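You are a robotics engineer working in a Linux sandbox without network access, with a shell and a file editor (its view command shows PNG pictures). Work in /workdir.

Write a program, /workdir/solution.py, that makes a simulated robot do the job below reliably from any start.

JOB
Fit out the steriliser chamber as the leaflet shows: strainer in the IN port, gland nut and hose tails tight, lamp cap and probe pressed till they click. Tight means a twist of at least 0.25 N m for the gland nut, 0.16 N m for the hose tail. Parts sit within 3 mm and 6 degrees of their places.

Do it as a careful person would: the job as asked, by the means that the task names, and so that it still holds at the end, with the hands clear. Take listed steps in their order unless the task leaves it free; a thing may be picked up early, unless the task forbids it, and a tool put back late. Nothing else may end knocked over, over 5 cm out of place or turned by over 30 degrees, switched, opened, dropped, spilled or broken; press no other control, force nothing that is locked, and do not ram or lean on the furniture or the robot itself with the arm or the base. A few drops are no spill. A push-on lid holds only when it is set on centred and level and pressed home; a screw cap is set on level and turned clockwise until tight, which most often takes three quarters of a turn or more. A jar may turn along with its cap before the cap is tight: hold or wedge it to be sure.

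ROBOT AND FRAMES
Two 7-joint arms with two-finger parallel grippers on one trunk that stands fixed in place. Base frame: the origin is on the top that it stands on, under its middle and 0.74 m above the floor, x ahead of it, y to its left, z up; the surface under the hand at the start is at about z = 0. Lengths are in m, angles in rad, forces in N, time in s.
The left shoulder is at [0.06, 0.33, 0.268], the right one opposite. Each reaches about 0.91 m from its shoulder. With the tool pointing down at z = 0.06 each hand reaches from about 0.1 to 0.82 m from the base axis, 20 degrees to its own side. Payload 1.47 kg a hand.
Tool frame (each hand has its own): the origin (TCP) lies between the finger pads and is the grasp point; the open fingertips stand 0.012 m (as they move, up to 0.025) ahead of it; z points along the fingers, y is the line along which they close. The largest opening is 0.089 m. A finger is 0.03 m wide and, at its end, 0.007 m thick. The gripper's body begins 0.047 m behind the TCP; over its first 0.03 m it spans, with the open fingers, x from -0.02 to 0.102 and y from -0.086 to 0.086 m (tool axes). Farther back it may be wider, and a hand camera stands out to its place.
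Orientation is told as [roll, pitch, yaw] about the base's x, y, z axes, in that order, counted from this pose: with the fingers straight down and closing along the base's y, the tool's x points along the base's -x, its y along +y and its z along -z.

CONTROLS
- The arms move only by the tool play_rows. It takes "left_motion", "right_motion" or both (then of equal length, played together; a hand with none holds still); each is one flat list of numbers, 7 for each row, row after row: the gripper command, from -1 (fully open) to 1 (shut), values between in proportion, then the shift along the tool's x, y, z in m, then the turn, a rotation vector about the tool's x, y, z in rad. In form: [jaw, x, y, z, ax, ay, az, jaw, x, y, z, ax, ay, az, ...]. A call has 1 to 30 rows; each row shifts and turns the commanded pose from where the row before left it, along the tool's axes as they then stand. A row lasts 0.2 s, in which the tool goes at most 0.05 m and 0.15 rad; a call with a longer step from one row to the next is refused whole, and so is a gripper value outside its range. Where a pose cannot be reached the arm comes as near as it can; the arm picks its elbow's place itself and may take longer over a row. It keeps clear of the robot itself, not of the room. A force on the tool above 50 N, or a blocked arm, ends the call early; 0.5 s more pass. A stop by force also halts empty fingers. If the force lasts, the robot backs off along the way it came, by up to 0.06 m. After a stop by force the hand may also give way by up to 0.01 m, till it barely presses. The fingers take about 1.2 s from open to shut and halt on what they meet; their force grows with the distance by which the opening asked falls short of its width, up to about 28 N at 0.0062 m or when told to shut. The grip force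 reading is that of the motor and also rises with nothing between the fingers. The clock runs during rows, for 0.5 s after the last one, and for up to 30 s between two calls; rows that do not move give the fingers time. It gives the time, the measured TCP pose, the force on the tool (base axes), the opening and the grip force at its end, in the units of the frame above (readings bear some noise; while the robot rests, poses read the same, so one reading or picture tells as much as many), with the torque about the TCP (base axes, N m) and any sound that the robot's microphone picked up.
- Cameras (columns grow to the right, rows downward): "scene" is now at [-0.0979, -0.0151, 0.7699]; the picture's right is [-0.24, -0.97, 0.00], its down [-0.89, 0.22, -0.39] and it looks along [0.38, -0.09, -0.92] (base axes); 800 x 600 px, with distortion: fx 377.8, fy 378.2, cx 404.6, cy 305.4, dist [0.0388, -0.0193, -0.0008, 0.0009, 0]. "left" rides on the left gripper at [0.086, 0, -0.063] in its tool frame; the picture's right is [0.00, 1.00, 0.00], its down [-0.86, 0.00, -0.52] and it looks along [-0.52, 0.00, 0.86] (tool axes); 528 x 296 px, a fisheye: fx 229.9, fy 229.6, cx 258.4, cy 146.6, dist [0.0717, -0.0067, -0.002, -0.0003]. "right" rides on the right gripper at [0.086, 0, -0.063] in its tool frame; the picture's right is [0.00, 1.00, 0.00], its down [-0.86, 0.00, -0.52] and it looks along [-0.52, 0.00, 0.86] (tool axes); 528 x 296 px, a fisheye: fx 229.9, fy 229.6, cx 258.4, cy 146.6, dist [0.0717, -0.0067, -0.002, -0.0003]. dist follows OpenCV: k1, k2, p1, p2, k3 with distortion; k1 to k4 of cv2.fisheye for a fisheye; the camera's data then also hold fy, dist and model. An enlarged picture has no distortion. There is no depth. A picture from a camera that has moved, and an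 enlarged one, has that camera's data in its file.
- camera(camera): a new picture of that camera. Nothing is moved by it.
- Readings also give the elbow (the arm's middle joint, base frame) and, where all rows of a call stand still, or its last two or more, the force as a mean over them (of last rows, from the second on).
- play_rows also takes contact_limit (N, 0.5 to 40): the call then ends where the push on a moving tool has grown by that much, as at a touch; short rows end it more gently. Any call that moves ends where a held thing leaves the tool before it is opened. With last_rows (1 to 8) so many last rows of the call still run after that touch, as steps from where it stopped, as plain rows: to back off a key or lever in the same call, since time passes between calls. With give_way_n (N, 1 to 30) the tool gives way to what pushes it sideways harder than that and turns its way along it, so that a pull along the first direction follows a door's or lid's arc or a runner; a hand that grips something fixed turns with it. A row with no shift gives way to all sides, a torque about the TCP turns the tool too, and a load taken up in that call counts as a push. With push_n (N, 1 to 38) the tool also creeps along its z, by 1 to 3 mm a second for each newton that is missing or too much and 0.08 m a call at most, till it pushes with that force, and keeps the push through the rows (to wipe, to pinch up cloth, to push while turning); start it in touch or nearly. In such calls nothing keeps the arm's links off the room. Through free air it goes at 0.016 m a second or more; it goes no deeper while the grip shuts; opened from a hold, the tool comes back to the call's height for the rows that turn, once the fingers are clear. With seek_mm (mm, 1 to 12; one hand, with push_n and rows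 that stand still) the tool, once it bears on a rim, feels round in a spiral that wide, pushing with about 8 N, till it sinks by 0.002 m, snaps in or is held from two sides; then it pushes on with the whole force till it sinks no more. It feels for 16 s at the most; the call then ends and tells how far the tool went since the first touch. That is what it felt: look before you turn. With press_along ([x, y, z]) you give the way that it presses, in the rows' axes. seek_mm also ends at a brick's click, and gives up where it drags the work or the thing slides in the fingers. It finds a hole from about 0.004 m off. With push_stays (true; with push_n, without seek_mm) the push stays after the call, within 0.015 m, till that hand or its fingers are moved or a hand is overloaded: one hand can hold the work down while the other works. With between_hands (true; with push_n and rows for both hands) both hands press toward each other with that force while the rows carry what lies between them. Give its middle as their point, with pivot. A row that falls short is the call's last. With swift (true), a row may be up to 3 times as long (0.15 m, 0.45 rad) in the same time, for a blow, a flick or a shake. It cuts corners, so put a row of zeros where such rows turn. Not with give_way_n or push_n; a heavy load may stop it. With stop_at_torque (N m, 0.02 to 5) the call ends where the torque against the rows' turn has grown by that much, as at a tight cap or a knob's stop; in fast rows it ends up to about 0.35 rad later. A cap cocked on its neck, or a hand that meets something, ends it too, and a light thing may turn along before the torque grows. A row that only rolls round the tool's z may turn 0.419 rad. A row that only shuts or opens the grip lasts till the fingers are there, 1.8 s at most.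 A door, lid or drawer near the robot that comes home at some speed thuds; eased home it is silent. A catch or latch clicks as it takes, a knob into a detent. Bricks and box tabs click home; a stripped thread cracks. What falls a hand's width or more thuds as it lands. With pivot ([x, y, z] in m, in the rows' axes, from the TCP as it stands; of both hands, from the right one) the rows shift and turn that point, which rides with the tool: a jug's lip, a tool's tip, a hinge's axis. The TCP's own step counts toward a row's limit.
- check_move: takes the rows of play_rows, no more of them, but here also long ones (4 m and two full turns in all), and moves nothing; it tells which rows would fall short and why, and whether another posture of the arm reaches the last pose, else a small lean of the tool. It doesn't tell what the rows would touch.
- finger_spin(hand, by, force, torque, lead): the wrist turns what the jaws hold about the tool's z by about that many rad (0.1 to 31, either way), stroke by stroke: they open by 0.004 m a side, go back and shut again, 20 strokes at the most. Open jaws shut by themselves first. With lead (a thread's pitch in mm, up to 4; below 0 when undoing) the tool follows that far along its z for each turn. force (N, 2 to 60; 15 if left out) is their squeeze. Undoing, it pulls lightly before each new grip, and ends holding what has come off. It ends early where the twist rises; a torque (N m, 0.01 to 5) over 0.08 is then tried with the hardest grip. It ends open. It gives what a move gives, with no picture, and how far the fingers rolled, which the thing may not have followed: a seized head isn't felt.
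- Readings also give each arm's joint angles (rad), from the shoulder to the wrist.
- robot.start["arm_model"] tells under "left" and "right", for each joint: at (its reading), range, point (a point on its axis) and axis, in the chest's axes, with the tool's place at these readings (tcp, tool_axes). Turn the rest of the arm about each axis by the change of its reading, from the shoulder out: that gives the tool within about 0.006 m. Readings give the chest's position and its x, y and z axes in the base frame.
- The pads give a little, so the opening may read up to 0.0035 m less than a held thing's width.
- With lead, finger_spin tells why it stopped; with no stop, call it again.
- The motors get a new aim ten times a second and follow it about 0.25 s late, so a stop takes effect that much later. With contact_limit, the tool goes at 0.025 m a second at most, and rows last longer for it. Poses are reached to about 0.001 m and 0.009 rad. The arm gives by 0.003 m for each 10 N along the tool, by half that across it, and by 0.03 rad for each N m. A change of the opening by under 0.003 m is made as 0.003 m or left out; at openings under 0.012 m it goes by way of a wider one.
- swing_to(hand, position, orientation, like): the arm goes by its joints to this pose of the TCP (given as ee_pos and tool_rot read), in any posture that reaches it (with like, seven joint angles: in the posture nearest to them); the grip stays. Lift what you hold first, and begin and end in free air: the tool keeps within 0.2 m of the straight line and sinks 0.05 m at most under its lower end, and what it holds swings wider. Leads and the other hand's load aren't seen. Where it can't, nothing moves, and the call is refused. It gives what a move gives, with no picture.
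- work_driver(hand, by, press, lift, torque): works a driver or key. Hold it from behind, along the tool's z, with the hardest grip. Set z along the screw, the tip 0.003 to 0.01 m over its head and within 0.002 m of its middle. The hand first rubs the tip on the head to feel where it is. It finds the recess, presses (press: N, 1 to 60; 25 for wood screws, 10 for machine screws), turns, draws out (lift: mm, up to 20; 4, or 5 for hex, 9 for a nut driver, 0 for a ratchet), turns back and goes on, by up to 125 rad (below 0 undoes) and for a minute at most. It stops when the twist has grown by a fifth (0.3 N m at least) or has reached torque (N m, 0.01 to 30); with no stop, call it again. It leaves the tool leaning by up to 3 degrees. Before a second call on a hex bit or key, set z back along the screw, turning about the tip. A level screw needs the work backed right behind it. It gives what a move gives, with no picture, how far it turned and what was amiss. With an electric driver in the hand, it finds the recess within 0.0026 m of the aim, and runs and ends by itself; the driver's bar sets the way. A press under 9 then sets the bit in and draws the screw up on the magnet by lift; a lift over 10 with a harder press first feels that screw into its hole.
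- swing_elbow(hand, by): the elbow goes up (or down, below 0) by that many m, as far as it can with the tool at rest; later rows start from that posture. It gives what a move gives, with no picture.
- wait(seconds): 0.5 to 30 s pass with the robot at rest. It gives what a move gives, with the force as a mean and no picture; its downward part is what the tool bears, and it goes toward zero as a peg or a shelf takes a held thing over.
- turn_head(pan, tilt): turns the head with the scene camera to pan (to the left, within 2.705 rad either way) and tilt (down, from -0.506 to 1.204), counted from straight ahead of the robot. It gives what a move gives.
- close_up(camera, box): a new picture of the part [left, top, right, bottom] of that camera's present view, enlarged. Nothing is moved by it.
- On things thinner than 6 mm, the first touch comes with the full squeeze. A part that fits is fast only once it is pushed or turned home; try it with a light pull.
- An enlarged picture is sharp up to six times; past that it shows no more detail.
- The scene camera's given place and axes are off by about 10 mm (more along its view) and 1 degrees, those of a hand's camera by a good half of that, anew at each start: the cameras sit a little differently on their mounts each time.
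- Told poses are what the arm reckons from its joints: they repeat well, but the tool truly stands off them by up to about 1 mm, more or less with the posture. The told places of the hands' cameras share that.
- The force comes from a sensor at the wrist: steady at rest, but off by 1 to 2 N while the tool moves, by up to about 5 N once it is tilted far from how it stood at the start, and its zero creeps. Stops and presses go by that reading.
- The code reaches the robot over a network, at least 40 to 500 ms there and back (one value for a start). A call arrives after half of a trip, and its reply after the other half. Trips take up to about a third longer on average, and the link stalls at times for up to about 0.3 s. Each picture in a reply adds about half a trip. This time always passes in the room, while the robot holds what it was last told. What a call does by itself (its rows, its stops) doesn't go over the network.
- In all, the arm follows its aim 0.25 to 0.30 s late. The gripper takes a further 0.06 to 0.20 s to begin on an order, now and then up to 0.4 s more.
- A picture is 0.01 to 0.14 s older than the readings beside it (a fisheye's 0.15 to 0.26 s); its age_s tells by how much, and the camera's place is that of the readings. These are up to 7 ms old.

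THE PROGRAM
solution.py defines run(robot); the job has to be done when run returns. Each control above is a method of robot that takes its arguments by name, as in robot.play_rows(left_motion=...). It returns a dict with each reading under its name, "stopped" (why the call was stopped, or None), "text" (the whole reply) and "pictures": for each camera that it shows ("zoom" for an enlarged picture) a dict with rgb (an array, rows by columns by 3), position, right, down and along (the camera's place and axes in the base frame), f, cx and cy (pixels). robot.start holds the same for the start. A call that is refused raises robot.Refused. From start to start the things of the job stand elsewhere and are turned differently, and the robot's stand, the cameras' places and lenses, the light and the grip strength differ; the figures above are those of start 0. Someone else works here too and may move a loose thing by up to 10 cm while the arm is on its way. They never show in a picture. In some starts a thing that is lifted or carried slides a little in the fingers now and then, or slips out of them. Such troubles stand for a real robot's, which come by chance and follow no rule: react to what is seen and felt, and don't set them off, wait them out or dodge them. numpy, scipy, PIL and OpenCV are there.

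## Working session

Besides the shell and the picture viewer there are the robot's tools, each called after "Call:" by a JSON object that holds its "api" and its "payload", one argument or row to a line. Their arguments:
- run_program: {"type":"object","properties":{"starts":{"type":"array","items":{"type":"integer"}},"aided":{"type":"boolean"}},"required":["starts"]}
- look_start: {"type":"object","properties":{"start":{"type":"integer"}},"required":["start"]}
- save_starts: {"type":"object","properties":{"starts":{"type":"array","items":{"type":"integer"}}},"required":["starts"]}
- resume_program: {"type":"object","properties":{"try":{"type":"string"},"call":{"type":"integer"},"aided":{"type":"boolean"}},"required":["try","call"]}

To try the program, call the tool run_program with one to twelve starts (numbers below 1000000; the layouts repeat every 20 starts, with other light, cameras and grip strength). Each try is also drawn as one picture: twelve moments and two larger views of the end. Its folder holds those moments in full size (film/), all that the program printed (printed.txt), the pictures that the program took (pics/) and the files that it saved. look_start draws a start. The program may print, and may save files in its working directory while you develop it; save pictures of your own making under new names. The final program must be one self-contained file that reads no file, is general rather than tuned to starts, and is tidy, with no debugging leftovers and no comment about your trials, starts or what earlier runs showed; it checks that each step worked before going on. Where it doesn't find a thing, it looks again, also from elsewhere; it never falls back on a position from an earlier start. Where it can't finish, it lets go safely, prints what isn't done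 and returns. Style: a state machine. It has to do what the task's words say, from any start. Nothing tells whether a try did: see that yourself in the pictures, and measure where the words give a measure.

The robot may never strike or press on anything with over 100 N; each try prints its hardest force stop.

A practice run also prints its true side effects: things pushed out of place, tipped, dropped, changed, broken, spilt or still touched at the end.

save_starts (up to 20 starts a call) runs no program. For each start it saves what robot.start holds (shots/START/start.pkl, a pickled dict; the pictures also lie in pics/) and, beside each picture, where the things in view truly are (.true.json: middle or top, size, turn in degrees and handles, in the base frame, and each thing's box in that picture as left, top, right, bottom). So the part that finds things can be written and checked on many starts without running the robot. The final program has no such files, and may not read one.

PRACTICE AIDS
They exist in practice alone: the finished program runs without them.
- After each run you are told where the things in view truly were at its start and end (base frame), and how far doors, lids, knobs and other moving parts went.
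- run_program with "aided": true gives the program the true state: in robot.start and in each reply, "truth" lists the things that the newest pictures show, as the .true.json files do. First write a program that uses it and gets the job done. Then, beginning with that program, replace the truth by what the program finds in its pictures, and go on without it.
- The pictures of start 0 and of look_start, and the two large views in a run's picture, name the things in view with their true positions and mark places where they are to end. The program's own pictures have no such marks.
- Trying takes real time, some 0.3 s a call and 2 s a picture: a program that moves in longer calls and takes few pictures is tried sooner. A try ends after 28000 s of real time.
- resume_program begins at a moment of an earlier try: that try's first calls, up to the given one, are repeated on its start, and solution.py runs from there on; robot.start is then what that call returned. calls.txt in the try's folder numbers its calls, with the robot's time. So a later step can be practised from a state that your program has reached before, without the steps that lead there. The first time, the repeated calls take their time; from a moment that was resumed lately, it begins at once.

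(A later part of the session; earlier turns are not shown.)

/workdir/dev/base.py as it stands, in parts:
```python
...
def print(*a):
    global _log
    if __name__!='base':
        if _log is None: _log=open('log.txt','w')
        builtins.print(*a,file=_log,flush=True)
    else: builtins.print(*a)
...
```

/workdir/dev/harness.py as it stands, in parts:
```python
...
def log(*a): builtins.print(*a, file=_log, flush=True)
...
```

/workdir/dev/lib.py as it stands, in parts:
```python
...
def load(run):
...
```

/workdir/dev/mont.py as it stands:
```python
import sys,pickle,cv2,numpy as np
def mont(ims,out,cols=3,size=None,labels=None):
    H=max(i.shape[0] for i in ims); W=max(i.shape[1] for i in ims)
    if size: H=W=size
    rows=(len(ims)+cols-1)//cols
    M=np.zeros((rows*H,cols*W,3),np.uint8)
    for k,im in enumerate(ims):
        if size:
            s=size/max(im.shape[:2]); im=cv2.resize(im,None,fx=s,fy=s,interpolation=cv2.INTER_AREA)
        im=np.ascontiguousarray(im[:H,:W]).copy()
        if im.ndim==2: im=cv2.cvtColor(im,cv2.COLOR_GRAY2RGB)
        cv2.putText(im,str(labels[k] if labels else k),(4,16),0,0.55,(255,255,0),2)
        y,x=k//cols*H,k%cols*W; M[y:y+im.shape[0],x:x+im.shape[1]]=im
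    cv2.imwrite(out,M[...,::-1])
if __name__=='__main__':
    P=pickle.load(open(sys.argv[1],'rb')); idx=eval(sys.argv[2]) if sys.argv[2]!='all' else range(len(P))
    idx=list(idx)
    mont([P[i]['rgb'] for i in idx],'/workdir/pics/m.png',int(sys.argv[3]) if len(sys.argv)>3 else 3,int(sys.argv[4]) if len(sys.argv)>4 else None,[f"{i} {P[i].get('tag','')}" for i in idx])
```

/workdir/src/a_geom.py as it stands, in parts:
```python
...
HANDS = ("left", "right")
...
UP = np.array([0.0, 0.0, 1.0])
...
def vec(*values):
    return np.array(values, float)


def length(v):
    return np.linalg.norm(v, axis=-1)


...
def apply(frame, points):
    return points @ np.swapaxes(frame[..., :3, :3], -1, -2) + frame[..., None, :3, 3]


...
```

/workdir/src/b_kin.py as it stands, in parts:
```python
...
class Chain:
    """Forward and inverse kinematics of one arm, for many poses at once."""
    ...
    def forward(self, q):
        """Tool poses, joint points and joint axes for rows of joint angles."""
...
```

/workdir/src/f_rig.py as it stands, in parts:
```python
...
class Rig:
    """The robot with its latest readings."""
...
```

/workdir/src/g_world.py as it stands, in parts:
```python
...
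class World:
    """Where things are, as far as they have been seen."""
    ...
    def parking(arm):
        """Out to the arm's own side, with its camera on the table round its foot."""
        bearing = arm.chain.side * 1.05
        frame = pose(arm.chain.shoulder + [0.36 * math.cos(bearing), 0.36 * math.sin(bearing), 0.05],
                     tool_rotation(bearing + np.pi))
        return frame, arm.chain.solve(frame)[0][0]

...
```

Call:
{"api": "run_program", "payload": {
  "starts": [0,1,2,3,5,6,7,8,9,10,11,12],
  "aided": true
}}

```text
start 0: the program ran to its end; ended at 114 s after 43 calls; force stops 0; side effects: none; picture: runs/014_start0/film.png
truly, at the start (base frame, m): quartz sleeve middle [0.315, 0.234, 0.056], turned -81.0 degrees; sleeve seal middle [0.164, 0.012, 0.004], turned -90.0 degrees; purple lamp middle [0.324, 0.18, 0.065], turned -81.0 degrees; inlet strainer middle [0.093, 0.019, 0.016], turned 146.0 degrees; gland nut middle [0.183, -0.458, 0.011], turned 147.0 degrees; lamp cap middle [0.29, -0.334, 0.016], turned 112.0 degrees; hose tail middle [0.334, -0.213, 0.016], turned -102.0 degrees; hose tail middle [0.192, -0.082, 0.016], turned -137.0 degrees; temperature probe middle [0.417, 0.341, 0.01], turned 9.0 degrees; leaflet middle [0.536, -0.012, 0.133], turned -90.0 degrees; lamp block middle [0.327, 0.16, 0.014], turned -81.0 degrees
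truly, at the end (base frame, m): quartz sleeve middle [0.315, 0.234, 0.056], turned -81.0 degrees; sleeve seal middle [0.164, 0.012, 0.004], turned -90.0 degrees; purple lamp middle [0.324, 0.18, 0.065], turned -81.0 degrees; inlet strainer middle [0.093, 0.019, 0.016], turned 146.0 degrees; gland nut middle [0.183, -0.458, 0.011], turned 147.0 degrees; lamp cap middle [0.29, -0.334, 0.016], turned 112.0 degrees; hose tail middle [0.334, -0.213, 0.016], turned -102.0 degrees; hose tail middle [0.192, -0.082, 0.016], turned -137.0 degrees; temperature probe middle [0.417, 0.341, 0.01], turned 9.0 degrees; lamp block middle [0.327, 0.16, 0.014], turned -81.0 degrees; leaflet middle [0.536, -0.012, 0.133], turned -90.0 degrees

start 1: the program ran to its end; ended at 117 s after 46 calls; force stops 0; side effects: none; picture: runs/014_start1/film.png
truly, at the start (base frame, m): quartz sleeve middle [0.375, 0.306, 0.056], turned -107.0 degrees; sleeve seal middle [0.199, -0.053, 0.004], turned -15.0 degrees; purple lamp middle [0.359, 0.254, 0.065], turned -107.0 degrees; inlet strainer middle [0.216, 0.127, 0.016], turned 122.0 degrees; gland nut middle [0.38, -0.275, 0.011], turned -50.0 degrees; lamp cap middle [0.442, -0.189, 0.016], turned 148.0 degrees; hose tail middle [0.079, -0.086, 0.016], turned -119.0 degrees; hose tail middle [0.315, -0.36, 0.016], turned -166.0 degrees; temperature probe middle [0.218, 0.01, 0.01], turned 10.0 degrees; lamp block middle [0.353, 0.235, 0.014], turned -107.0 degrees; leaflet middle [0.598, 0.039, 0.133], turned -87.0 degrees
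truly, at the end (base frame, m): quartz sleeve middle [0.375, 0.306, 0.056], turned -107.0 degrees; sleeve seal middle [0.199, -0.053, 0.004], turned -15.0 degrees; purple lamp middle [0.359, 0.254, 0.065], turned -107.0 degrees; inlet strainer middle [0.216, 0.127, 0.016], turned 122.0 degrees; gland nut middle [0.38, -0.275, 0.011], turned -50.0 degrees; lamp cap middle [0.442, -0.189, 0.016], turned 148.0 degrees; hose tail middle [0.079, -0.086, 0.016], turned -119.0 degrees; hose tail middle [0.315, -0.36, 0.016], turned -166.0 degrees; temperature probe middle [0.218, 0.01, 0.01], turned 10.0 degrees; lamp block middle [0.353, 0.235, 0.014], turned -107.0 degrees; leaflet middle [0.598, 0.039, 0.133], turned -87.0 degrees

start 2: the program ran to its end; ended at 144 s after 55 calls; force stops 0; side effects: none; picture: runs/014_start2/film.png
truly, at the start (base frame, m): quartz sleeve middle [0.299, 0.241, 0.056], turned -113.0 degrees; sleeve seal middle [0.092, -0.051, 0.004], turned -86.0 degrees; purple lamp middle [0.277, 0.19, 0.065], turned -113.0 degrees; inlet strainer middle [0.173, 0.113, 0.016], turned -166.0 degrees; gland nut middle [0.261, -0.225, 0.011], turned -98.0 degrees; lamp cap middle [0.168, -0.143, 0.016], turned 165.0 degrees; hose tail middle [0.03, -0.093, 0.016], turned -32.0 degrees; hose tail middle [0.292, -0.332, 0.016], turned -22.0 degrees; temperature probe middle [0.12, 0.121, 0.01], turned -81.0 degrees; leaflet middle [0.469, 0.029, 0.133], turned -87.0 degrees; lamp block middle [0.27, 0.172, 0.014], turned -113.0 degrees; thread tape middle [0.52, 0.38, 0.008], turned -90.0 degrees; pipe tee middle [0.558, 0.474, 0.013], turned -60.0 degrees
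truly, at the end (base frame, m): quartz sleeve middle [0.299, 0.241, 0.056], turned -113.0 degrees; sleeve seal middle [0.092, -0.051, 0.004], turned -86.0 degrees; purple lamp middle [0.277, 0.19, 0.065], turned -113.0 degrees; inlet strainer middle [0.173, 0.113, 0.016], turned -166.0 degrees; gland nut middle [0.261, -0.225, 0.011], turned -98.0 degrees; lamp cap middle [0.168, -0.143, 0.016], turned 165.0 degrees; hose tail middle [-0.036, -0.064, 0.014], turned 68.0 degrees; hose tail middle [0.292, -0.332, 0.016], turned -22.0 degrees; temperature probe middle [0.12, 0.121, 0.01], turned -81.0 degrees; parts box middle [0.53, -0.53, 0.058], turned -96.0 degrees; leaflet middle [0.469, 0.029, 0.133], turned -87.0 degrees

start 3: the program ran to its end; ended at 116 s after 45 calls; force stops 0; side effects: none; picture: runs/014_start3/film.png
truly, at the start (base frame, m): quartz sleeve middle [0.417, 0.253, 0.056], turned -115.0 degrees; sleeve seal middle [0.468, 0.026, 0.004], turned 119.0 degrees; purple lamp middle [0.394, 0.203, 0.065], turned -115.0 degrees; inlet strainer middle [0.471, -0.057, 0.016], turned -139.0 degrees; gland nut middle [0.249, -0.166, 0.011], turned -81.0 degrees; lamp cap middle [0.32, -0.424, 0.016], turned 112.0 degrees; hose tail middle [0.305, -0.249, 0.016], turned -58.0 degrees; hose tail middle [0.402, -0.324, 0.016], turned -119.0 degrees; temperature probe middle [0.153, 0.035, 0.01], turned -173.0 degrees; lamp block middle [0.386, 0.185, 0.014], turned -115.0 degrees; leaflet middle [0.614, -0.089, 0.133], turned -87.0 degrees
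truly, at the end (base frame, m): quartz sleeve middle [0.417, 0.253, 0.056], turned -115.0 degrees; sleeve seal middle [0.468, 0.026, 0.004], turned 119.0 degrees; purple lamp middle [0.394, 0.203, 0.065], turned -115.0 degrees; inlet strainer middle [0.471, -0.057, 0.016], turned -139.0 degrees; gland nut middle [0.249, -0.166, 0.011], turned -81.0 degrees; lamp cap middle [0.32, -0.424, 0.016], turned 112.0 degrees; hose tail middle [0.305, -0.249, 0.016], turned -58.0 degrees; hose tail middle [0.402, -0.324, 0.016], turned -119.0 degrees; temperature probe middle [0.153, 0.035, 0.01], turned -173.0 degrees; lamp block middle [0.386, 0.185, 0.014], turned -115.0 degrees; leaflet middle [0.614, -0.089, 0.133], turned -87.0 degrees

start 5: the program ran to its end; ended at 96 s after 38 calls; force stops 0; side effects: none; picture: runs/014_start5/film.png
truly, at the start (base frame, m): quartz sleeve middle [0.194, 0.188, 0.056], turned -55.0 degrees; sleeve seal middle [0.334, -0.496, 0.004], turned 28.0 degrees; purple lamp middle [0.225, 0.143, 0.065], turned -55.0 degrees; inlet strainer middle [0.166, -0.022, 0.016], turned 2.0 degrees; gland nut middle [0.332, -0.324, 0.011], turned -142.0 degrees; lamp cap middle [0.172, -0.518, 0.016], turned -30.0 degrees; hose tail middle [0.181, -0.452, 0.016], turned 56.0 degrees; hose tail middle [0.212, -0.332, 0.016], turned -39.0 degrees; temperature probe middle [0.354, 0.036, 0.01], turned -104.0 degrees; lamp block middle [0.237, 0.127, 0.014], turned -55.0 degrees; leaflet middle [0.555, -0.24, 0.133], turned -93.0 degrees; thread tape middle [0.57, 0.28, 0.008], turned -90.0 degrees
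truly, at the end (base frame, m): quartz sleeve middle [0.194, 0.188, 0.056], turned -55.0 degrees; sleeve seal middle [0.334, -0.496, 0.004], turned 28.0 degrees; purple lamp middle [0.225, 0.143, 0.065], turned -55.0 degrees; inlet strainer middle [0.166, -0.022, 0.016], turned 2.0 degrees; gland nut middle [0.332, -0.324, 0.011], turned -142.0 degrees; lamp cap middle [0.172, -0.518, 0.016], turned -30.0 degrees; hose tail middle [0.181, -0.452, 0.016], turned 56.0 degrees; hose tail middle [0.212, -0.332, 0.016], turned -39.0 degrees; temperature probe middle [0.354, 0.036, 0.01], turned -104.0 degrees; lamp block middle [0.237, 0.127, 0.014], turned -55.0 degrees; leaflet middle [0.555, -0.24, 0.133], turned -93.0 degrees; parts box middle [0.58, -0.63, 0.058], turned -96.0 degrees

start 6: the program ran to its end; ended at 103 s after 44 calls; force stops 0; side effects: none; picture: runs/014_start6/film.png
truly, at the start (base frame, m): quartz sleeve middle [0.354, 0.326, 0.056], turned -99.0 degrees; sleeve seal middle [0.225, -0.236, 0.004], turned 173.0 degrees; purple lamp middle [0.345, 0.272, 0.065], turned -99.0 degrees; inlet strainer middle [0.32, 0.394, 0.016], turned 119.0 degrees; gland nut middle [0.241, -0.32, 0.011], turned -165.0 degrees; lamp cap middle [0.151, -0.384, 0.016], turned -144.0 degrees; hose tail middle [0.048, -0.139, 0.016], turned 27.0 degrees; hose tail middle [0.406, -0.202, 0.016], turned -78.0 degrees; temperature probe middle [0.21, 0.166, 0.01], turned 114.0 degrees; leaflet middle [0.557, -0.077, 0.133], turned -87.0 degrees; lamp block middle [0.342, 0.252, 0.014], turned -99.0 degrees
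truly, at the end (base frame, m): quartz sleeve middle [0.354, 0.326, 0.056], turned -99.0 degrees; sleeve seal middle [0.225, -0.236, 0.004], turned 173.0 degrees; purple lamp middle [0.345, 0.272, 0.065], turned -99.0 degrees; inlet strainer middle [0.32, 0.394, 0.016], turned 119.0 degrees; gland nut middle [0.241, -0.32, 0.011], turned -165.0 degrees; lamp cap middle [0.151, -0.384, 0.016], turned -144.0 degrees; hose tail middle [0.048, -0.139, 0.016], turned 27.0 degrees; hose tail middle [0.406, -0.202, 0.016], turned -78.0 degrees; temperature probe middle [0.21, 0.166, 0.01], turned 114.0 degrees; lamp block middle [0.342, 0.252, 0.014], turned -99.0 degrees; leaflet middle [0.557, -0.077, 0.133], turned -87.0 degrees

start 7: the program ran to its end; ended at 93 s after 37 calls; force stops 0; side effects: none; picture: runs/014_start7/film.png
truly, at the start (base frame, m): quartz sleeve middle [0.213, 0.226, 0.056], turned -114.0 degrees; sleeve seal middle [0.172, -0.288, 0.004], turned -62.0 degrees; purple lamp middle [0.191, 0.176, 0.065], turned -114.0 degrees; inlet strainer middle [0.383, 0.079, 0.016], turned 64.0 degrees; gland nut middle [0.321, -0.513, 0.011], turned 24.0 degrees; lamp cap middle [0.118, -0.43, 0.016], turned 34.0 degrees; hose tail middle [0.271, -0.257, 0.016], turned -173.0 degrees; hose tail middle [0.163, -0.16, 0.016], turned -85.0 degrees; temperature probe middle [0.338, 0.264, 0.01], turned -82.0 degrees; leaflet middle [0.531, -0.084, 0.133], turned -98.0 degrees; lamp block middle [0.183, 0.157, 0.014], turned -114.0 degrees; thread tape middle [0.57, 0.38, 0.008], turned -90.0 degrees
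truly, at the end (base frame, m): quartz sleeve middle [0.213, 0.226, 0.056], turned -114.0 degrees; sleeve seal middle [0.172, -0.288, 0.004], turned -62.0 degrees; purple lamp middle [0.191, 0.176, 0.065], turned -114.0 degrees; inlet strainer middle [0.383, 0.079, 0.016], turned 64.0 degrees; gland nut middle [0.321, -0.513, 0.011], turned 24.0 degrees; lamp cap middle [0.118, -0.43, 0.016], turned 34.0 degrees; hose tail middle [0.271, -0.257, 0.016], turned -173.0 degrees; hose tail middle [0.163, -0.16, 0.016], turned -85.0 degrees; temperature probe middle [0.338, 0.264, 0.01], turned -82.0 degrees; lamp block middle [0.183, 0.157, 0.014], turned -114.0 degrees; leaflet middle [0.531, -0.084, 0.133], turned -98.0 degrees; parts box middle [0.58, -0.53, 0.058], turned -96.0 degrees

start 8: the program ran to its end; ended at 108 s after 41 calls; force stops 0; side effects: none; picture: runs/014_start8/film.png
truly, at the start (base frame, m): quartz sleeve middle [0.36, 0.262, 0.056], turned -83.0 degrees; sleeve seal middle [0.169, -0.3, 0.004], turned 54.0 degrees; purple lamp middle [0.367, 0.208, 0.065], turned -83.0 degrees; inlet strainer middle [0.221, -0.093, 0.016], turned 134.0 degrees; gland nut middle [0.117, -0.209, 0.011], turned -179.0 degrees; lamp cap middle [0.379, -0.461, 0.016], turned 150.0 degrees; hose tail middle [0.434, -0.31, 0.016], turned -58.0 degrees; hose tail middle [0.344, -0.573, 0.016], turned 80.0 degrees; temperature probe middle [0.239, 0.08, 0.01], turned 111.0 degrees; lamp block middle [0.369, 0.188, 0.014], turned -83.0 degrees; leaflet middle [0.618, -0.114, 0.133], turned -89.0 degrees
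truly, at the end (base frame, m): quartz sleeve middle [0.36, 0.262, 0.056], turned -83.0 degrees; sleeve seal middle [0.169, -0.3, 0.004], turned 54.0 degrees; purple lamp middle [0.367, 0.208, 0.065], turned -83.0 degrees; inlet strainer middle [0.221, -0.093, 0.016], turned 134.0 degrees; gland nut middle [0.117, -0.209, 0.011], turned -179.0 degrees; lamp cap middle [0.379, -0.461, 0.016], turned 150.0 degrees; hose tail middle [0.434, -0.31, 0.016], turned -58.0 degrees; hose tail middle [0.344, -0.573, 0.016], turned 80.0 degrees; temperature probe middle [0.239, 0.08, 0.01], turned 111.0 degrees; lamp block middle [0.369, 0.188, 0.014], turned -83.0 degrees; leaflet middle [0.618, -0.114, 0.133], turned -89.0 degrees

start 9: the program ran to its end; ended at 104 s after 45 calls; force stops 0; side effects: none; picture: runs/014_start9/film.png
truly, at the start (base frame, m): quartz sleeve middle [0.289, 0.122, 0.056], turned -73.0 degrees; sleeve seal middle [0.513, -0.497, 0.004], turned -111.0 degrees; purple lamp middle [0.306, 0.069, 0.065], turned -73.0 degrees; inlet strainer middle [0.483, 0.014, 0.016], turned 44.0 degrees; gland nut middle [0.408, -0.318, 0.011], turned -38.0 degrees; lamp cap middle [0.347, -0.601, 0.016], turned -106.0 degrees; hose tail middle [0.162, -0.211, 0.016], turned 111.0 degrees; hose tail middle [0.246, -0.327, 0.016], turned 135.0 degrees; temperature probe middle [0.26, -0.121, 0.01], turned 43.0 degrees; lamp block middle [0.311, 0.05, 0.014], turned -73.0 degrees
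truly, at the end (base frame, m): quartz sleeve middle [0.289, 0.122, 0.056], turned -73.0 degrees; sleeve seal middle [0.513, -0.497, 0.004], turned -111.0 degrees; purple lamp middle [0.306, 0.069, 0.065], turned -73.0 degrees; inlet strainer middle [0.483, 0.014, 0.016], turned 44.0 degrees; gland nut middle [0.408, -0.318, 0.011], turned -38.0 degrees; lamp cap middle [0.347, -0.601, 0.016], turned -106.0 degrees; hose tail middle [0.162, -0.211, 0.016], turned 111.0 degrees; hose tail middle [0.246, -0.327, 0.016], turned 135.0 degrees; temperature probe middle [0.26, -0.121, 0.01], turned 43.0 degrees; lamp block middle [0.311, 0.05, 0.014], turned -73.0 degrees; leaflet middle [0.695, -0.147, 0.133], turned -88.0 degrees

start 10: the program ran to its end; ended at 108 s after 43 calls; force stops 0; side effects: none; picture: runs/014_start10/film.png
truly, at the start (base frame, m): quartz sleeve middle [0.349, 0.443, 0.056], turned -108.0 degrees; sleeve seal middle [0.442, 0.124, 0.004], turned -141.0 degrees; purple lamp middle [0.333, 0.391, 0.065], turned -108.0 degrees; inlet strainer middle [0.512, 0.267, 0.016], turned -73.0 degrees; gland nut middle [0.121, -0.194, 0.011], turned 34.0 degrees; lamp cap middle [0.241, -0.328, 0.016], turned -47.0 degrees; hose tail middle [0.137, -0.084, 0.016], turned -68.0 degrees; hose tail middle [0.28, -0.08, 0.016], turned -39.0 degrees; temperature probe middle [0.19, 0.101, 0.01], turned -30.0 degrees; leaflet middle [0.59, -0.02, 0.133], turned -89.0 degrees; lamp block middle [0.326, 0.372, 0.014], turned -108.0 degrees; thread tape middle [0.62, 0.53, 0.008], turned -90.0 degrees
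truly, at the end (base frame, m): quartz sleeve middle [0.349, 0.443, 0.056], turned -108.0 degrees; sleeve seal middle [0.442, 0.124, 0.004], turned -141.0 degrees; purple lamp middle [0.333, 0.391, 0.065], turned -108.0 degrees; inlet strainer middle [0.512, 0.267, 0.016], turned -73.0 degrees; gland nut middle [0.121, -0.194, 0.011], turned 34.0 degrees; lamp cap middle [0.241, -0.328, 0.016], turned -47.0 degrees; hose tail middle [0.137, -0.084, 0.016], turned -68.0 degrees; hose tail middle [0.28, -0.08, 0.016], turned -39.0 degrees; temperature probe middle [0.19, 0.101, 0.01], turned -30.0 degrees; lamp block middle [0.326, 0.372, 0.014], turned -108.0 degrees; leaflet middle [0.59, -0.02, 0.133], turned -89.0 degrees

start 11: the program ran to its end; ended at 113 s after 42 calls; force stops 0; side effects: none; picture: runs/014_start11/film.png
truly, at the start (base frame, m): quartz sleeve middle [0.271, 0.258, 0.056], turned -82.0 degrees; sleeve seal middle [0.15, -0.288, 0.004], turned 170.0 degrees; purple lamp middle [0.279, 0.204, 0.065], turned -82.0 degrees; inlet strainer middle [0.201, 0.021, 0.016], turned 118.0 degrees; gland nut middle [0.398, -0.102, 0.011], turned -74.0 degrees; lamp cap middle [0.392, -0.387, 0.016], turned 35.0 degrees; hose tail middle [0.215, -0.065, 0.016], turned -105.0 degrees; hose tail middle [0.219, -0.182, 0.016], turned -90.0 degrees; temperature probe middle [0.4, 0.099, 0.01], turned -9.0 degrees; leaflet middle [0.557, -0.061, 0.133], turned -94.0 degrees; lamp block middle [0.281, 0.184, 0.014], turned -82.0 degrees; thread tape middle [0.57, 0.33, 0.008], turned -90.0 degrees
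truly, at the end (base frame, m): quartz sleeve middle [0.271, 0.258, 0.056], turned -82.0 degrees; sleeve seal middle [0.15, -0.288, 0.004], turned 170.0 degrees; purple lamp middle [0.279, 0.204, 0.065], turned -82.0 degrees; inlet strainer middle [0.201, 0.021, 0.016], turned 118.0 degrees; gland nut middle [0.398, -0.102, 0.011], turned -74.0 degrees; lamp cap middle [0.392, -0.387, 0.016], turned 35.0 degrees; hose tail middle [0.215, -0.065, 0.016], turned -105.0 degrees; hose tail middle [0.219, -0.182, 0.016], turned -90.0 degrees; temperature probe middle [0.4, 0.099, 0.01], turned -9.0 degrees; lamp block middle [0.281, 0.184, 0.014], turned -82.0 degrees; leaflet middle [0.557, -0.061, 0.133], turned -94.0 degrees

start 12: the program ran to its end; ended at 106 s after 45 calls; force stops 0; side effects: none; picture: runs/014_start12/film.png
truly, at the start (base frame, m): quartz sleeve middle [0.382, 0.191, 0.056], turned -122.0 degrees; sleeve seal middle [0.202, -0.309, 0.004], turned -149.0 degrees; purple lamp middle [0.353, 0.144, 0.065], turned -122.0 degrees; inlet strainer middle [0.51, 0.077, 0.016], turned 27.0 degrees; gland nut middle [0.435, -0.293, 0.011], turned -110.0 degrees; lamp cap middle [0.329, -0.249, 0.016], turned 43.0 degrees; hose tail middle [0.354, -0.582, 0.016], turned -159.0 degrees; hose tail middle [0.136, -0.458, 0.016], turned -156.0 degrees; temperature probe middle [0.162, -0.16, 0.01], turned 158.0 degrees; lamp block middle [0.342, 0.127, 0.014], turned -122.0 degrees; leaflet middle [0.614, -0.184, 0.133], turned -90.0 degrees
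truly, at the end (base frame, m): quartz sleeve middle [0.382, 0.191, 0.056], turned -122.0 degrees; sleeve seal middle [0.202, -0.309, 0.004], turned -149.0 degrees; purple lamp middle [0.353, 0.144, 0.065], turned -122.0 degrees; inlet strainer middle [0.51, 0.077, 0.016], turned 27.0 degrees; gland nut middle [0.435, -0.293, 0.011], turned -110.0 degrees; lamp cap middle [0.329, -0.249, 0.016], turned 43.0 degrees; hose tail middle [0.354, -0.582, 0.016], turned -159.0 degrees; hose tail middle [0.136, -0.458, 0.016], turned -156.0 degrees; temperature probe middle [0.162, -0.16, 0.01], turned 158.0 degrees; lamp block middle [0.342, 0.127, 0.014], turned -122.0 degrees; leaflet middle [0.614, -0.184, 0.133], turned -90.0 degrees
```

```bash
cd /workdir && grep -c "SWING" runs/014_start*/log.txt | tr '\n' ' '; grep -H "SWING.* rows\|SETBACK" runs/014_start*/log.txt | sed -e 's/runs.014_start//; s/.log.txt//; s/, /,/g; s/SWING //' | cut -c1-230; grep -h "SWING.* ok" runs/014_start*/log.txt | python3 -c "
import sys,re,numpy as np
d=np.array([eval(re.search(r'dev (\[.*?\])',l).group(1)) for l in sys.stdin]); print(np.abs(d).max(0), np.percentile(np.abs(d).max(1),[50,90,95,99]))"
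```

```text
runs/014_start0/log.txt:31 runs/014_start1/log.txt:34 runs/014_start10/log.txt:29 runs/014_start11/log.txt:28 runs/014_start12/log.txt:29 runs/014_start2/log.txt:42 runs/014_start3/log.txt:29 runs/014_start5/log.txt:25 runs/014_start6/log.txt:26 runs/014_start7/log.txt:24 runs/014_start8/log.txt:31 runs/014_start9/log.txt:31 0:left rows 5.2 from [0.18,-0.07,0.04,2.1,-0.22,1.31,-0.34] to [1.47,0.26,0.02,2.02,-0.45,1.25,-0.68] dev [-0.66,0.02,0.6,0.0,-0.11,0.07,0.13] goal [188.5,-85.3,131.5] miss 44.6
0:SETBACK the left arm's swing fell short: None
1:right rows 2.8 from [-0.17,-0.6,-0.33,2.62,0.98,0.48,0.44] to [0.72,-0.8,-0.66,3.06,1.97,-0.41,0.87] dev [-0.71,0.11,0.55,-0.01,-0.48,0.53,0.29] goal [310.4,-361.2,91.5] miss 102.0
1:SETBACK the right arm's swing fell short: None
10:left rows 4.7 from [0.54,-0.36,0.03,2.31,0.01,1.19,1.61] to [1.3,0.9,-0.0,1.09,0.0,1.15,1.83] dev [-0.24,0.05,0.44,-0.02,-0.38,0.04,0.17] goal [241.0,-328.0,93.2] miss 0.6
10:left rows 4.4 from [0.34,-0.37,0.03,2.63,0.02,0.87,1.4] to [1.34,0.46,-0.0,1.82,0.08,1.4,0.12] dev [-0.45,0.04,0.5,0.01,-0.2,-0.0,0.18] goal [138.8,-88.4,91.5] miss 7.6
10:right rows 2.4 from [1.09,0.39,0.03,2.22,-0.82,1.37,2.7] to [1.51,0.33,0.02,2.06,-0.56,1.1,2.39] dev [-0.29,0.01,0.27,0.01,-0.1,0.07,0.09] goal [177.4,108.3,91.2] miss 27.2
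10:SETBACK the right arm's swing fell short: None
11:right rows 2.9 from [0.7,-0.47,-0.02,2.48,-0.01,1.13,1.21] to [0.19,-0.5,-0.01,2.95,0.11,1.3,0.12] dev [0.42,-0.05,-0.43,-0.03,-0.18,-0.01,0.24] goal [157.7,-288.0,90.2] miss 13.9
11:SETBACK the right arm's swing fell short: None
11:left rows 11.3 from [1.1,0.03,0.27,2.47,-0.01,0.64,-0.19] to [1.33,0.86,-0.0,1.14,-0.13,1.68,-0.22] dev [-0.22,-0.44,0.25,0.72,0.02,-0.56,0.05] goal [219.0,-186.8,99.0] miss 60.0
11:SETBACK the left arm's swing fell short: None
5:right rows 4.5 from [0.09,-0.07,0.05,2.02,0.0,1.2,0.92] to [1.32,0.26,-0.0,1.86,0.0,1.03,1.84] dev [-0.52,0.04,0.56,0.0,-0.18,0.01,0.12] goal [194.0,188.0,180.4] miss 4.1
6:left rows 3.6 from [1.02,-0.02,-0.09,2.28,-0.0,0.88,1.98] to [1.3,0.87,0.0,1.17,-0.0,1.11,2.35] dev [-0.25,0.05,0.42,-0.02,-0.37,0.04,0.18] goal [241.0,-320.0,86.6] miss 0.5
7:right rows 5.4 from [0.12,-0.1,0.0,1.7,0.0,1.54,-0.14] to [1.3,0.4,0.0,1.66,0.0,1.09,-0.27] dev [-0.47,0.05,0.55,-0.0,-0.25,0.03,0.16] goal [213.0,226.0,180.4] miss 9.4
7:left rows 2.9 from [1.24,-0.45,0.01,2.3,0.0,1.3,-1.29] to [1.37,0.42,0.0,1.86,-0.03,1.11,-0.09] dev [-0.13,-0.09,0.13,0.05,-0.04,0.02,-0.09] goal [162.1,-150.2,90.2] miss 31.7
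7:SETBACK the left arm's swing fell short: None
7:left rows 4.9 from [-0.11,-0.37,-0.04,2.9,0.8,0.79,0.94] to [1.56,0.31,0.01,1.93,-0.83,1.58,2.39] dev [-0.83,0.01,0.74,0.08,0.03,0.04,-0.02] goal [243.2,-80.9,204.1] miss 65.2
7:SETBACK the left arm's swing fell short: None
9:left rows 4.1 from [-0.01,0.04,0.18,2.0,-0.26,1.29,1.21] to [1.37,0.48,0.01,1.82,-0.5,1.2,2.4] dev [-0.51,0.01,0.49,0.01,-0.18,0.1,0.05] goal [249.3,-131.0,91.2] miss 40.3
9:SETBACK the left arm's swing fell short: None
[0.32 0.01 0.32 0.01 0.04 0.02 0.04] [0.02   0.08   0.12   0.1755]
```

```bash
cd /workdir/dev && cat > sw2.py <<'E'
from lib import *
import re
s=pickle.load(open('../shots/0/start.pkl','rb')); C={h:Chain(h,s) for h in HANDS}; print(C['left'].low,C['left'].high)
R=[]
for f in glob.glob('../runs/014_start*/log.txt'):
    for l in open(f):
        if l.startswith('SWING'):
            h,k=l.split()[1:3]; q=np.array(eval(re.search(r' to (\[.*?\])',l).group(1))); d=np.array(eval(re.search(r'dev (\[.*?\])',l).group(1)))
            R.append((h,k,q,d,float(l.split()[-1])))
def feat(h,q):
    T,P,_=C[h].forward(q); P=P[0]; T=T[0]
    pts=[P[2],P[3],P[4],P[6],T[:3,3]]
    segs=np.vstack([np.linspace(a,b,10) for a,b in zip(pts[:-1],pts[1:])])
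    d=np.hypot(segs[:,0],segs[:,1]); i=d.argmin()
    return f"q {q.round(2).tolist()} axisdist {d[i]:.3f} at z {segs[i,2]:.2f} tcp {T[:3,3].round(2).tolist()} wr {P[6].round(2).tolist()}"
for h,k,q,d,m in sorted(R,key=lambda r:-r[2][0])[:26]: print(h[0],k,m,feat(h,q), 'dq1',d[0])
print()
for h,k,q,d,m in sorted(R,key=lambda r:-r[2][3])[:9]: print(h[0],k,m,feat(h,q))
E
python3 sw2.py; grep -h -A2 "REFUSED" ../runs/014_start{0,1,11}/log.txt | cut -c1-420 | head -12
```

```text
[-3.0543 -2.0246 -3.0543 -0.0524 -3.0543 -1.6581 -3.0543] [3.0543 2.0595 3.0543 3.1591 3.0543 3.1067 3.0543]
l rows 65.2 q [1.56, 0.31, 0.01, 1.93, -0.83, 1.58, 2.39] axisdist 0.063 at z 0.45 tcp [0.24, -0.08, 0.2] wr [0.13, -0.14, 0.28] dq1 -0.83
r rows 27.2 q [1.51, 0.33, 0.02, 2.06, -0.56, 1.1, 2.39] axisdist 0.075 at z 0.40 tcp [0.18, 0.11, 0.09] wr [0.11, 0.15, 0.22] dq1 -0.29
l ok 0.8 q [1.47, 0.16, -0.04, 2.35, 0.94, 0.67, 1.13] axisdist 0.106 at z 0.37 tcp [0.05, -0.14, 0.09] wr [0.12, -0.1, 0.22] dq1 -0.05
l ok 0.2 q [1.47, 0.3, -0.04, 2.15, 0.26, 0.55, 2.27] axisdist 0.104 at z 0.39 tcp [0.12, -0.19, 0.09] wr [0.13, -0.17, 0.23] dq1 -0.03
l rows 44.6 q [1.47, 0.26, 0.02, 2.02, -0.45, 1.25, -0.68] axisdist 0.088 at z 0.43 tcp [0.19, -0.09, 0.13] wr [0.13, -0.14, 0.26] dq1 -0.66
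r ok 1.1 q [1.44, 0.2, 0.0, 2.24, -0.0, 0.7, -0.28] axisdist 0.103 at z 0.38 tcp [0.12, 0.13, 0.09] wr [0.12, 0.13, 0.24] dq1 -0.02
r ok 0.6 q [1.44, 0.14, 0.01, 2.48, -0.76, 1.37, -0.41] axisdist 0.100 at z 0.29 tcp [0.25, -0.1, 0.1] wr [0.15, -0.01, 0.18] dq1 -0.09
l ok 0.4 q [1.43, 0.25, -0.0, 2.35, -1.83, 0.77, 2.52] axisdist 0.106 at z 0.34 tcp [0.24, -0.16, 0.1] wr [0.13, -0.1, 0.18] dq1 -0.04
l ok 0.6 q [1.43, 0.11, -0.02, 2.31, 0.25, 0.89, -0.84] axisdist 0.112 at z 0.39 tcp [0.09, -0.08, 0.09] wr [0.12, -0.09, 0.24] dq1 -0.08
r ok 0.6 q [1.41, 0.5, 0.0, 1.92, -0.57, 1.61, -0.43] axisdist 0.112 at z 0.41 tcp [0.25, 0.0, 0.11] wr [0.19, 0.11, 0.18] dq1 -0.02
r ok 1.1 q [1.41, 0.14, 0.01, 2.5, -1.2, 1.14, -0.56] axisdist 0.109 at z 0.29 tcp [0.29, -0.01, 0.1] wr [0.17, 0.02, 0.18] dq1 -0.08
r ok 0.8 q [1.39, -0.31, 0.06, 2.17, -0.9, 1.74, 2.03] axisdist 0.096 at z 0.54 tcp [0.29, -0.06, 0.38] wr [0.18, 0.01, 0.46] dq1 -0.08
l ok 0.7 q [1.38, 0.55, 0.01, 1.98, -1.57, 0.88, 2.4] axisdist 0.119 at z 0.39 tcp [0.3, -0.22, 0.08] wr [0.18, -0.18, 0.16] dq1 -0.02
r ok 0.3 q [1.38, 0.37, 0.0, 2.13, -0.59, 1.54, -0.4] axisdist 0.122 at z 0.40 tcp [0.25, -0.05, 0.11] wr [0.19, 0.06, 0.18] dq1 -0.06
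l rows 40.3 q [1.37, 0.48, 0.01, 1.82, -0.5, 1.2, 2.4] axisdist 0.123 at z 0.43 tcp [0.25, -0.13, 0.09] wr [0.19, -0.19, 0.22] dq1 -0.51
l rows 31.7 q [1.37, 0.42, 0.0, 1.86, -0.03, 1.11, -0.09] axisdist 0.125 at z 0.44 tcp [0.16, -0.15, 0.09] wr [0.17, -0.19, 0.24] dq1 -0.13
l ok 0.6 q [1.37, 0.03, 0.0, 2.47, -0.0, 0.64, -0.2] axisdist 0.125 at z 0.36 tcp [0.14, -0.07, 0.08] wr [0.14, -0.07, 0.23] dq1 -0.28
l ok 1.0 q [1.35, -0.45, 0.0, 2.3, 0.0, 1.3, -1.8] axisdist 0.131 at z 0.48 tcp [0.14, -0.01, 0.29] wr [0.14, -0.01, 0.44] dq1 -0.03
l ok 0.7 q [1.35, 0.24, 0.0, 2.16, -0.0, 0.74, -1.8] axisdist 0.131 at z 0.41 tcp [0.17, -0.14, 0.09] wr [0.17, -0.14, 0.24] dq1 0.02
l rows 7.6 q [1.34, 0.46, -0.0, 1.82, 0.08, 1.4, 0.12] axisdist 0.134 at z 0.43 tcp [0.14, -0.09, 0.09] wr [0.17, -0.16, 0.22] dq1 -0.45
l rows 60.0 q [1.33, 0.86, -0.0, 1.14, -0.13, 1.68, -0.22] axisdist 0.137 at z 0.41 tcp [0.22, -0.19, 0.1] wr [0.22, -0.26, 0.23] dq1 -0.22
r rows 4.1 q [1.32, 0.26, -0.0, 1.86, 0.0, 1.03, 1.84] axisdist 0.140 at z 0.48 tcp [0.19, 0.19, 0.18] wr [0.19, 0.19, 0.33] dq1 -0.52
r ok 1.0 q [1.32, -0.1, 0.0, 1.7, 0.0, 1.54, 2.05] axisdist 0.141 at z 0.62 tcp [0.17, 0.1, 0.39] wr [0.17, 0.1, 0.54] dq1 -0.05
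r ok 0.6 q [1.32, -0.15, 0.03, 2.71, -1.02, 0.6, 2.05] axisdist 0.126 at z 0.24 tcp [0.2, 0.01, 0.09] wr [0.13, -0.0, 0.22] dq1 -0.13
r ok 0.7 q [1.32, 0.14, 0.0, 2.26, 0.0, 0.75, 1.58] axisdist 0.141 at z 0.40 tcp [0.17, 0.11, 0.1] wr [0.17, 0.11, 0.25] dq1 -0.04
r ok 1.3 q [1.32, 0.2, 0.0, 1.89, 0.0, 1.05, -1.56] axisdist 0.140 at z 0.49 tcp [0.19, 0.18, 0.2] wr [0.19, 0.18, 0.35] dq1 -0.06

r ok 0.4 q [-1.03, -0.74, 0.0, 3.07, 0.0, 0.81, 0.28] axisdist 0.166 at z 0.48 tcp [0.17, -0.52, 0.09] wr [0.17, -0.52, 0.24]
r rows 102.0 q [0.72, -0.8, -0.66, 3.06, 1.97, -0.41, 0.87] axisdist 0.387 at z 0.35 tcp [0.31, -0.36, 0.09] wr [0.23, -0.38, 0.22]
r ok 0.3 q [0.26, -0.6, -0.0, 2.99, 0.0, 1.25, 0.0] axisdist 0.334 at z 0.43 tcp [0.17, -0.3, 0.09] wr [0.24, -0.28, 0.22]
r ok 1.0 q [0.56, -0.59, 0.0, 2.98, -0.11, 1.24, -0.16] axisdist 0.312 at z 0.37 tcp [0.18, -0.28, 0.09] wr [0.23, -0.23, 0.22]
r ok 0.7 q [-1.05, -0.6, 0.0, 2.97, 0.0, 1.27, 0.0] axisdist 0.188 at z 0.51 tcp [0.12, -0.43, 0.09] wr [0.16, -0.5, 0.23]
r ok 0.6 q [-0.24, -0.52, 0.02, 2.95, -0.46, 1.18, -1.0] axisdist 0.306 at z 0.53 tcp [0.19, -0.45, 0.1] wr [0.26, -0.4, 0.22]
r rows 13.9 q [0.19, -0.5, -0.01, 2.95, 0.11, 1.3, 0.12] axisdist 0.328 at z 0.09 tcp [0.16, -0.29, 0.09] wr [0.25, -0.29, 0.21]
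r ok 0.6 q [1.29, -0.45, -0.01, 2.94, 0.58, 0.64, 1.33] axisdist 0.106 at z 0.09 tcp [0.09, -0.05, 0.09] wr [0.14, -0.08, 0.23]
r ok 1.0 q [1.09, -0.5, -0.0, 2.93, 0.02, 1.21, 0.03] axisdist 0.212 at z 0.22 tcp [0.12, -0.21, 0.09] wr [0.16, -0.14, 0.22]
  # 34 swing_to REFUSED it found no way there; nothing moved
  # 35 93.1 play_ l (18, [364.8, 325.7, -86.4], [0.58, -0.14, 1.63])  p [228.1, -67.0, 141.0] [-0.023, -0.532, 0.907] F [0.5, -0.3, 0.2] T [0.03, 0.06, 0.04] w 0.052 0.0 left hand out of reach, approached as far as the arm can: row 17 (row 17: the arm would meet the other arm; short by 0.016 m and 0.052 rad) | left joints allow a turn about the tool's z of: [2.793, -3.665]
SWING left rows 5.2 from [0.18, -0.07, 0.04, 2.1, -0.22, 1.31, -0.34] to [1.47, 0.26, 0.02, 2.02, -0.45, 1.25, -0.68] dev [-0.66, 0.02, 0.6, 0.0, -0.11, 0.07, 0.13] goal [188.5, -85.3, 131.5] miss 44.6
--
  # 40 swing_to REFUSED it found no way there; nothing moved
  # 41 101.4 play_ r (12, [145.3, 247.9, 43.7], [-0.14, 0.45, 1.18])  p [384.8, -393.5, 153.4] [-0.253, -0.749, 0.529] F [0.2, 0.2, 0.4] T [-0.03, 0.06, -0.01] w 0.0521 0.0 right hand out of reach, approached as far as the arm can: row 10 (row 10: the arm would meet the robot's body; short by 0.025 m and 0.07 rad) | right joints allow a turn about the tool's z of: [1.92, 0.0]
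SWING right rows 2.8 from [-0.17, -0.6, -0.33, 2.62, 0.98, 0.48, 0.44] to [0.72, -0.8, -0.66, 3.06, 1.97, -0.41, 0.87] dev [-0.71, 0.11, 0.55, -0.01, -0.48, 0.53, 0.29] goal [310.4, -361.2, 91.5] miss 102.0
--
  # 8 swing_to REFUSED it found no way there; nothing moved
  # 9 24.2 play_ r (10, [-62.8, 179.1, 194.8], [-0.15, -0.57, -0.55])  p [169.2, -282.5, 95.7] [0.031, -0.586, 3.105] F [0.0, -0.2, 0.1] T [0.01, -0.03, -0.02] w 0.0531 0.1 right hand out of reach, approached as far as the arm can: row 10 (row 10: the arm would meet the robot's body; short by 0.013 m and 0.052 rad) | right joints allow a turn about the tool's z of: [0.0, -1.571]
SWING right rows 2.9 from [0.7, -0.47, -0.02, 2.48, -0.01, 1.13, 1.21] to [0.19, -0.5, -0.01, 2.95, 0.11, 1.3, 0.12] dev [0.42, -0.05, -0.43, -0.03, -0.18, -0.01, 0.24] goal [157.7, -288.0, 90.2] miss 13.9
--
```

```bash
cd /workdir/dev && grep -h -A1 "REFUSED" ../runs/014_start*/log.txt | grep -o "(row [0-9]*: [^;]*" | cut -d: -f2 | sort | uniq -c; cat >> sw2.py <<'E'
print('----')
class FR: pass
r=FR(); r.start=s; rig=Rig(r); A={a.hand:a for a in rig.arms}
def skel(h,q):
    T,P,_=C[h].forward(q); P=P[0]; T=T[0]
    pts=[P[1],P[2],P[3],P[4],P[6],T[:3,3]]
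    return np.vstack([np.linspace(a,b,10) for a,b in zip(pts[:-1],pts[1:])])
o={'left':'right','right':'left'}
print(World.parking(A['left'])[1], C['left'].forward(World.parking(A['left'])[1])[1][0])
out=[]
for h,k,q,d,m in R:
    a=skel(h,q); b=skel(o[h],World.parking(A[o[h]])[1]); dd=length(a[:,None]-b); i,j=np.unravel_index(dd.argmin(),dd.shape)
    out.append((round(dd.min(),3),k,m,int(i),int(j),q[0]))
for x in sorted(out)[:26]: print(*x,end=' | ')
print('\n own foot')
out=[]
for h,k,q,d,m in R:
    T=C[h].forward(q)[0][0]; sh=C[h].shoulder
    ax=apply(T,np.outer(np.linspace(-0.2,0,11),UP)); cam=apply(T,vec(0.092,0,-0.08)[None])
    out.append((round(length(ax[:,:2]-sh[:2]).min(),3),round(length(cam[0,:2]-sh[:2]),3),k,m,q[3]))
for x in sorted(out)[:14]: print(*x,end=' | ')
print()
for x in sorted(out,key=lambda x:x[1])[:14]: print(*x,end=' | ')
E
python3 sw2.py | sed -n '/----/,$p'
```

```text
      9  the arm would meet the other arm
      2  the arm would meet the robot's body
----
[-1.0504 -0.4045  0.      2.1786  0.0001  1.3674 -0.0002] [[0.0601 0.3301 0.268 ]
 [0.0601 0.3301 0.268 ]
 [0.0027 0.2301 0.5374]
 [0.0267 0.2719 0.558 ]
 [0.2013 0.5764 0.5648]
 [0.2013 0.5764 0.5648]
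 [0.2392 0.6424 0.4678]]
0.157 rows 65.2 29 5 1.56 | 0.166 rows 60.0 29 2 1.33 | 0.177 rows 0.5 35 0 1.3 | 0.178 rows 0.6 35 0 1.3 | 0.181 ok 0.2 39 0 1.47 | 0.181 rows 31.7 39 0 1.37 | 0.186 rows 9.4 42 1 1.3 | 0.187 rows 40.3 29 3 1.37 | 0.188 rows 44.6 29 5 1.47 | 0.189 rows 4.1 39 2 1.32 | 0.192 ok 0.7 39 0 1.29 | 0.192 ok 1.2 49 49 1.3 | 0.192 ok 1.3 39 3 1.32 | 0.194 rows 27.2 37 1 1.51 | 0.197 ok 0.6 29 2 1.41 | 0.201 rows 7.6 31 3 1.34 | 0.206 ok 0.6 36 0 1.29 | 0.208 ok 1.1 39 1 1.44 | 0.211 ok 1.1 42 0 1.26 | 0.212 ok 1.0 39 9 1.32 | 0.214 ok 0.7 35 0 1.38 | 0.216 ok 0.7 39 1 1.35 | 0.22 ok 0.5 39 9 1.3 | 0.22 ok 0.6 34 0 1.24 | 0.221 ok 1.0 44 0 1.23 | 0.231 ok 0.2 38 0 1.22 | 
 own foot
0.109 0.225 rows 13.9 2.95 | 0.112 0.234 ok 0.3 2.91 | 0.117 0.236 ok 0.3 2.99 | 0.121 0.24 ok 0.7 2.97 | 0.125 0.239 ok 1.0 2.98 | 0.137 0.256 ok 1.0 2.93 | 0.149 0.268 ok 0.7 2.89 | 0.154 0.183 ok 0.4 2.83 | 0.154 0.261 ok 0.6 2.88 | 0.159 0.147 rows 102.0 3.06 | 0.178 0.298 ok 0.8 2.79 | 0.179 0.203 ok 0.6 2.95 | 0.199 0.299 ok 0.2 2.79 | 0.219 0.309 ok 0.4 3.07 | 
0.159 0.147 rows 102.0 3.06 | 0.154 0.183 ok 0.4 2.83 | 0.179 0.203 ok 0.6 2.95 | 0.109 0.225 rows 13.9 2.95 | 0.112 0.234 ok 0.3 2.91 | 0.117 0.236 ok 0.3 2.99 | 0.275 0.239 ok 0.5 2.74 | 0.125 0.239 ok 1.0 2.98 | 0.121 0.24 ok 0.7 2.97 | 0.137 0.256 ok 1.0 2.93 | 0.262 0.26 ok 0.6 2.94 | 0.154 0.261 ok 0.6 2.88 | 0.149 0.268 ok 0.7 2.89 | 0.267 0.269 ok 0.5 2.89 | 
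```

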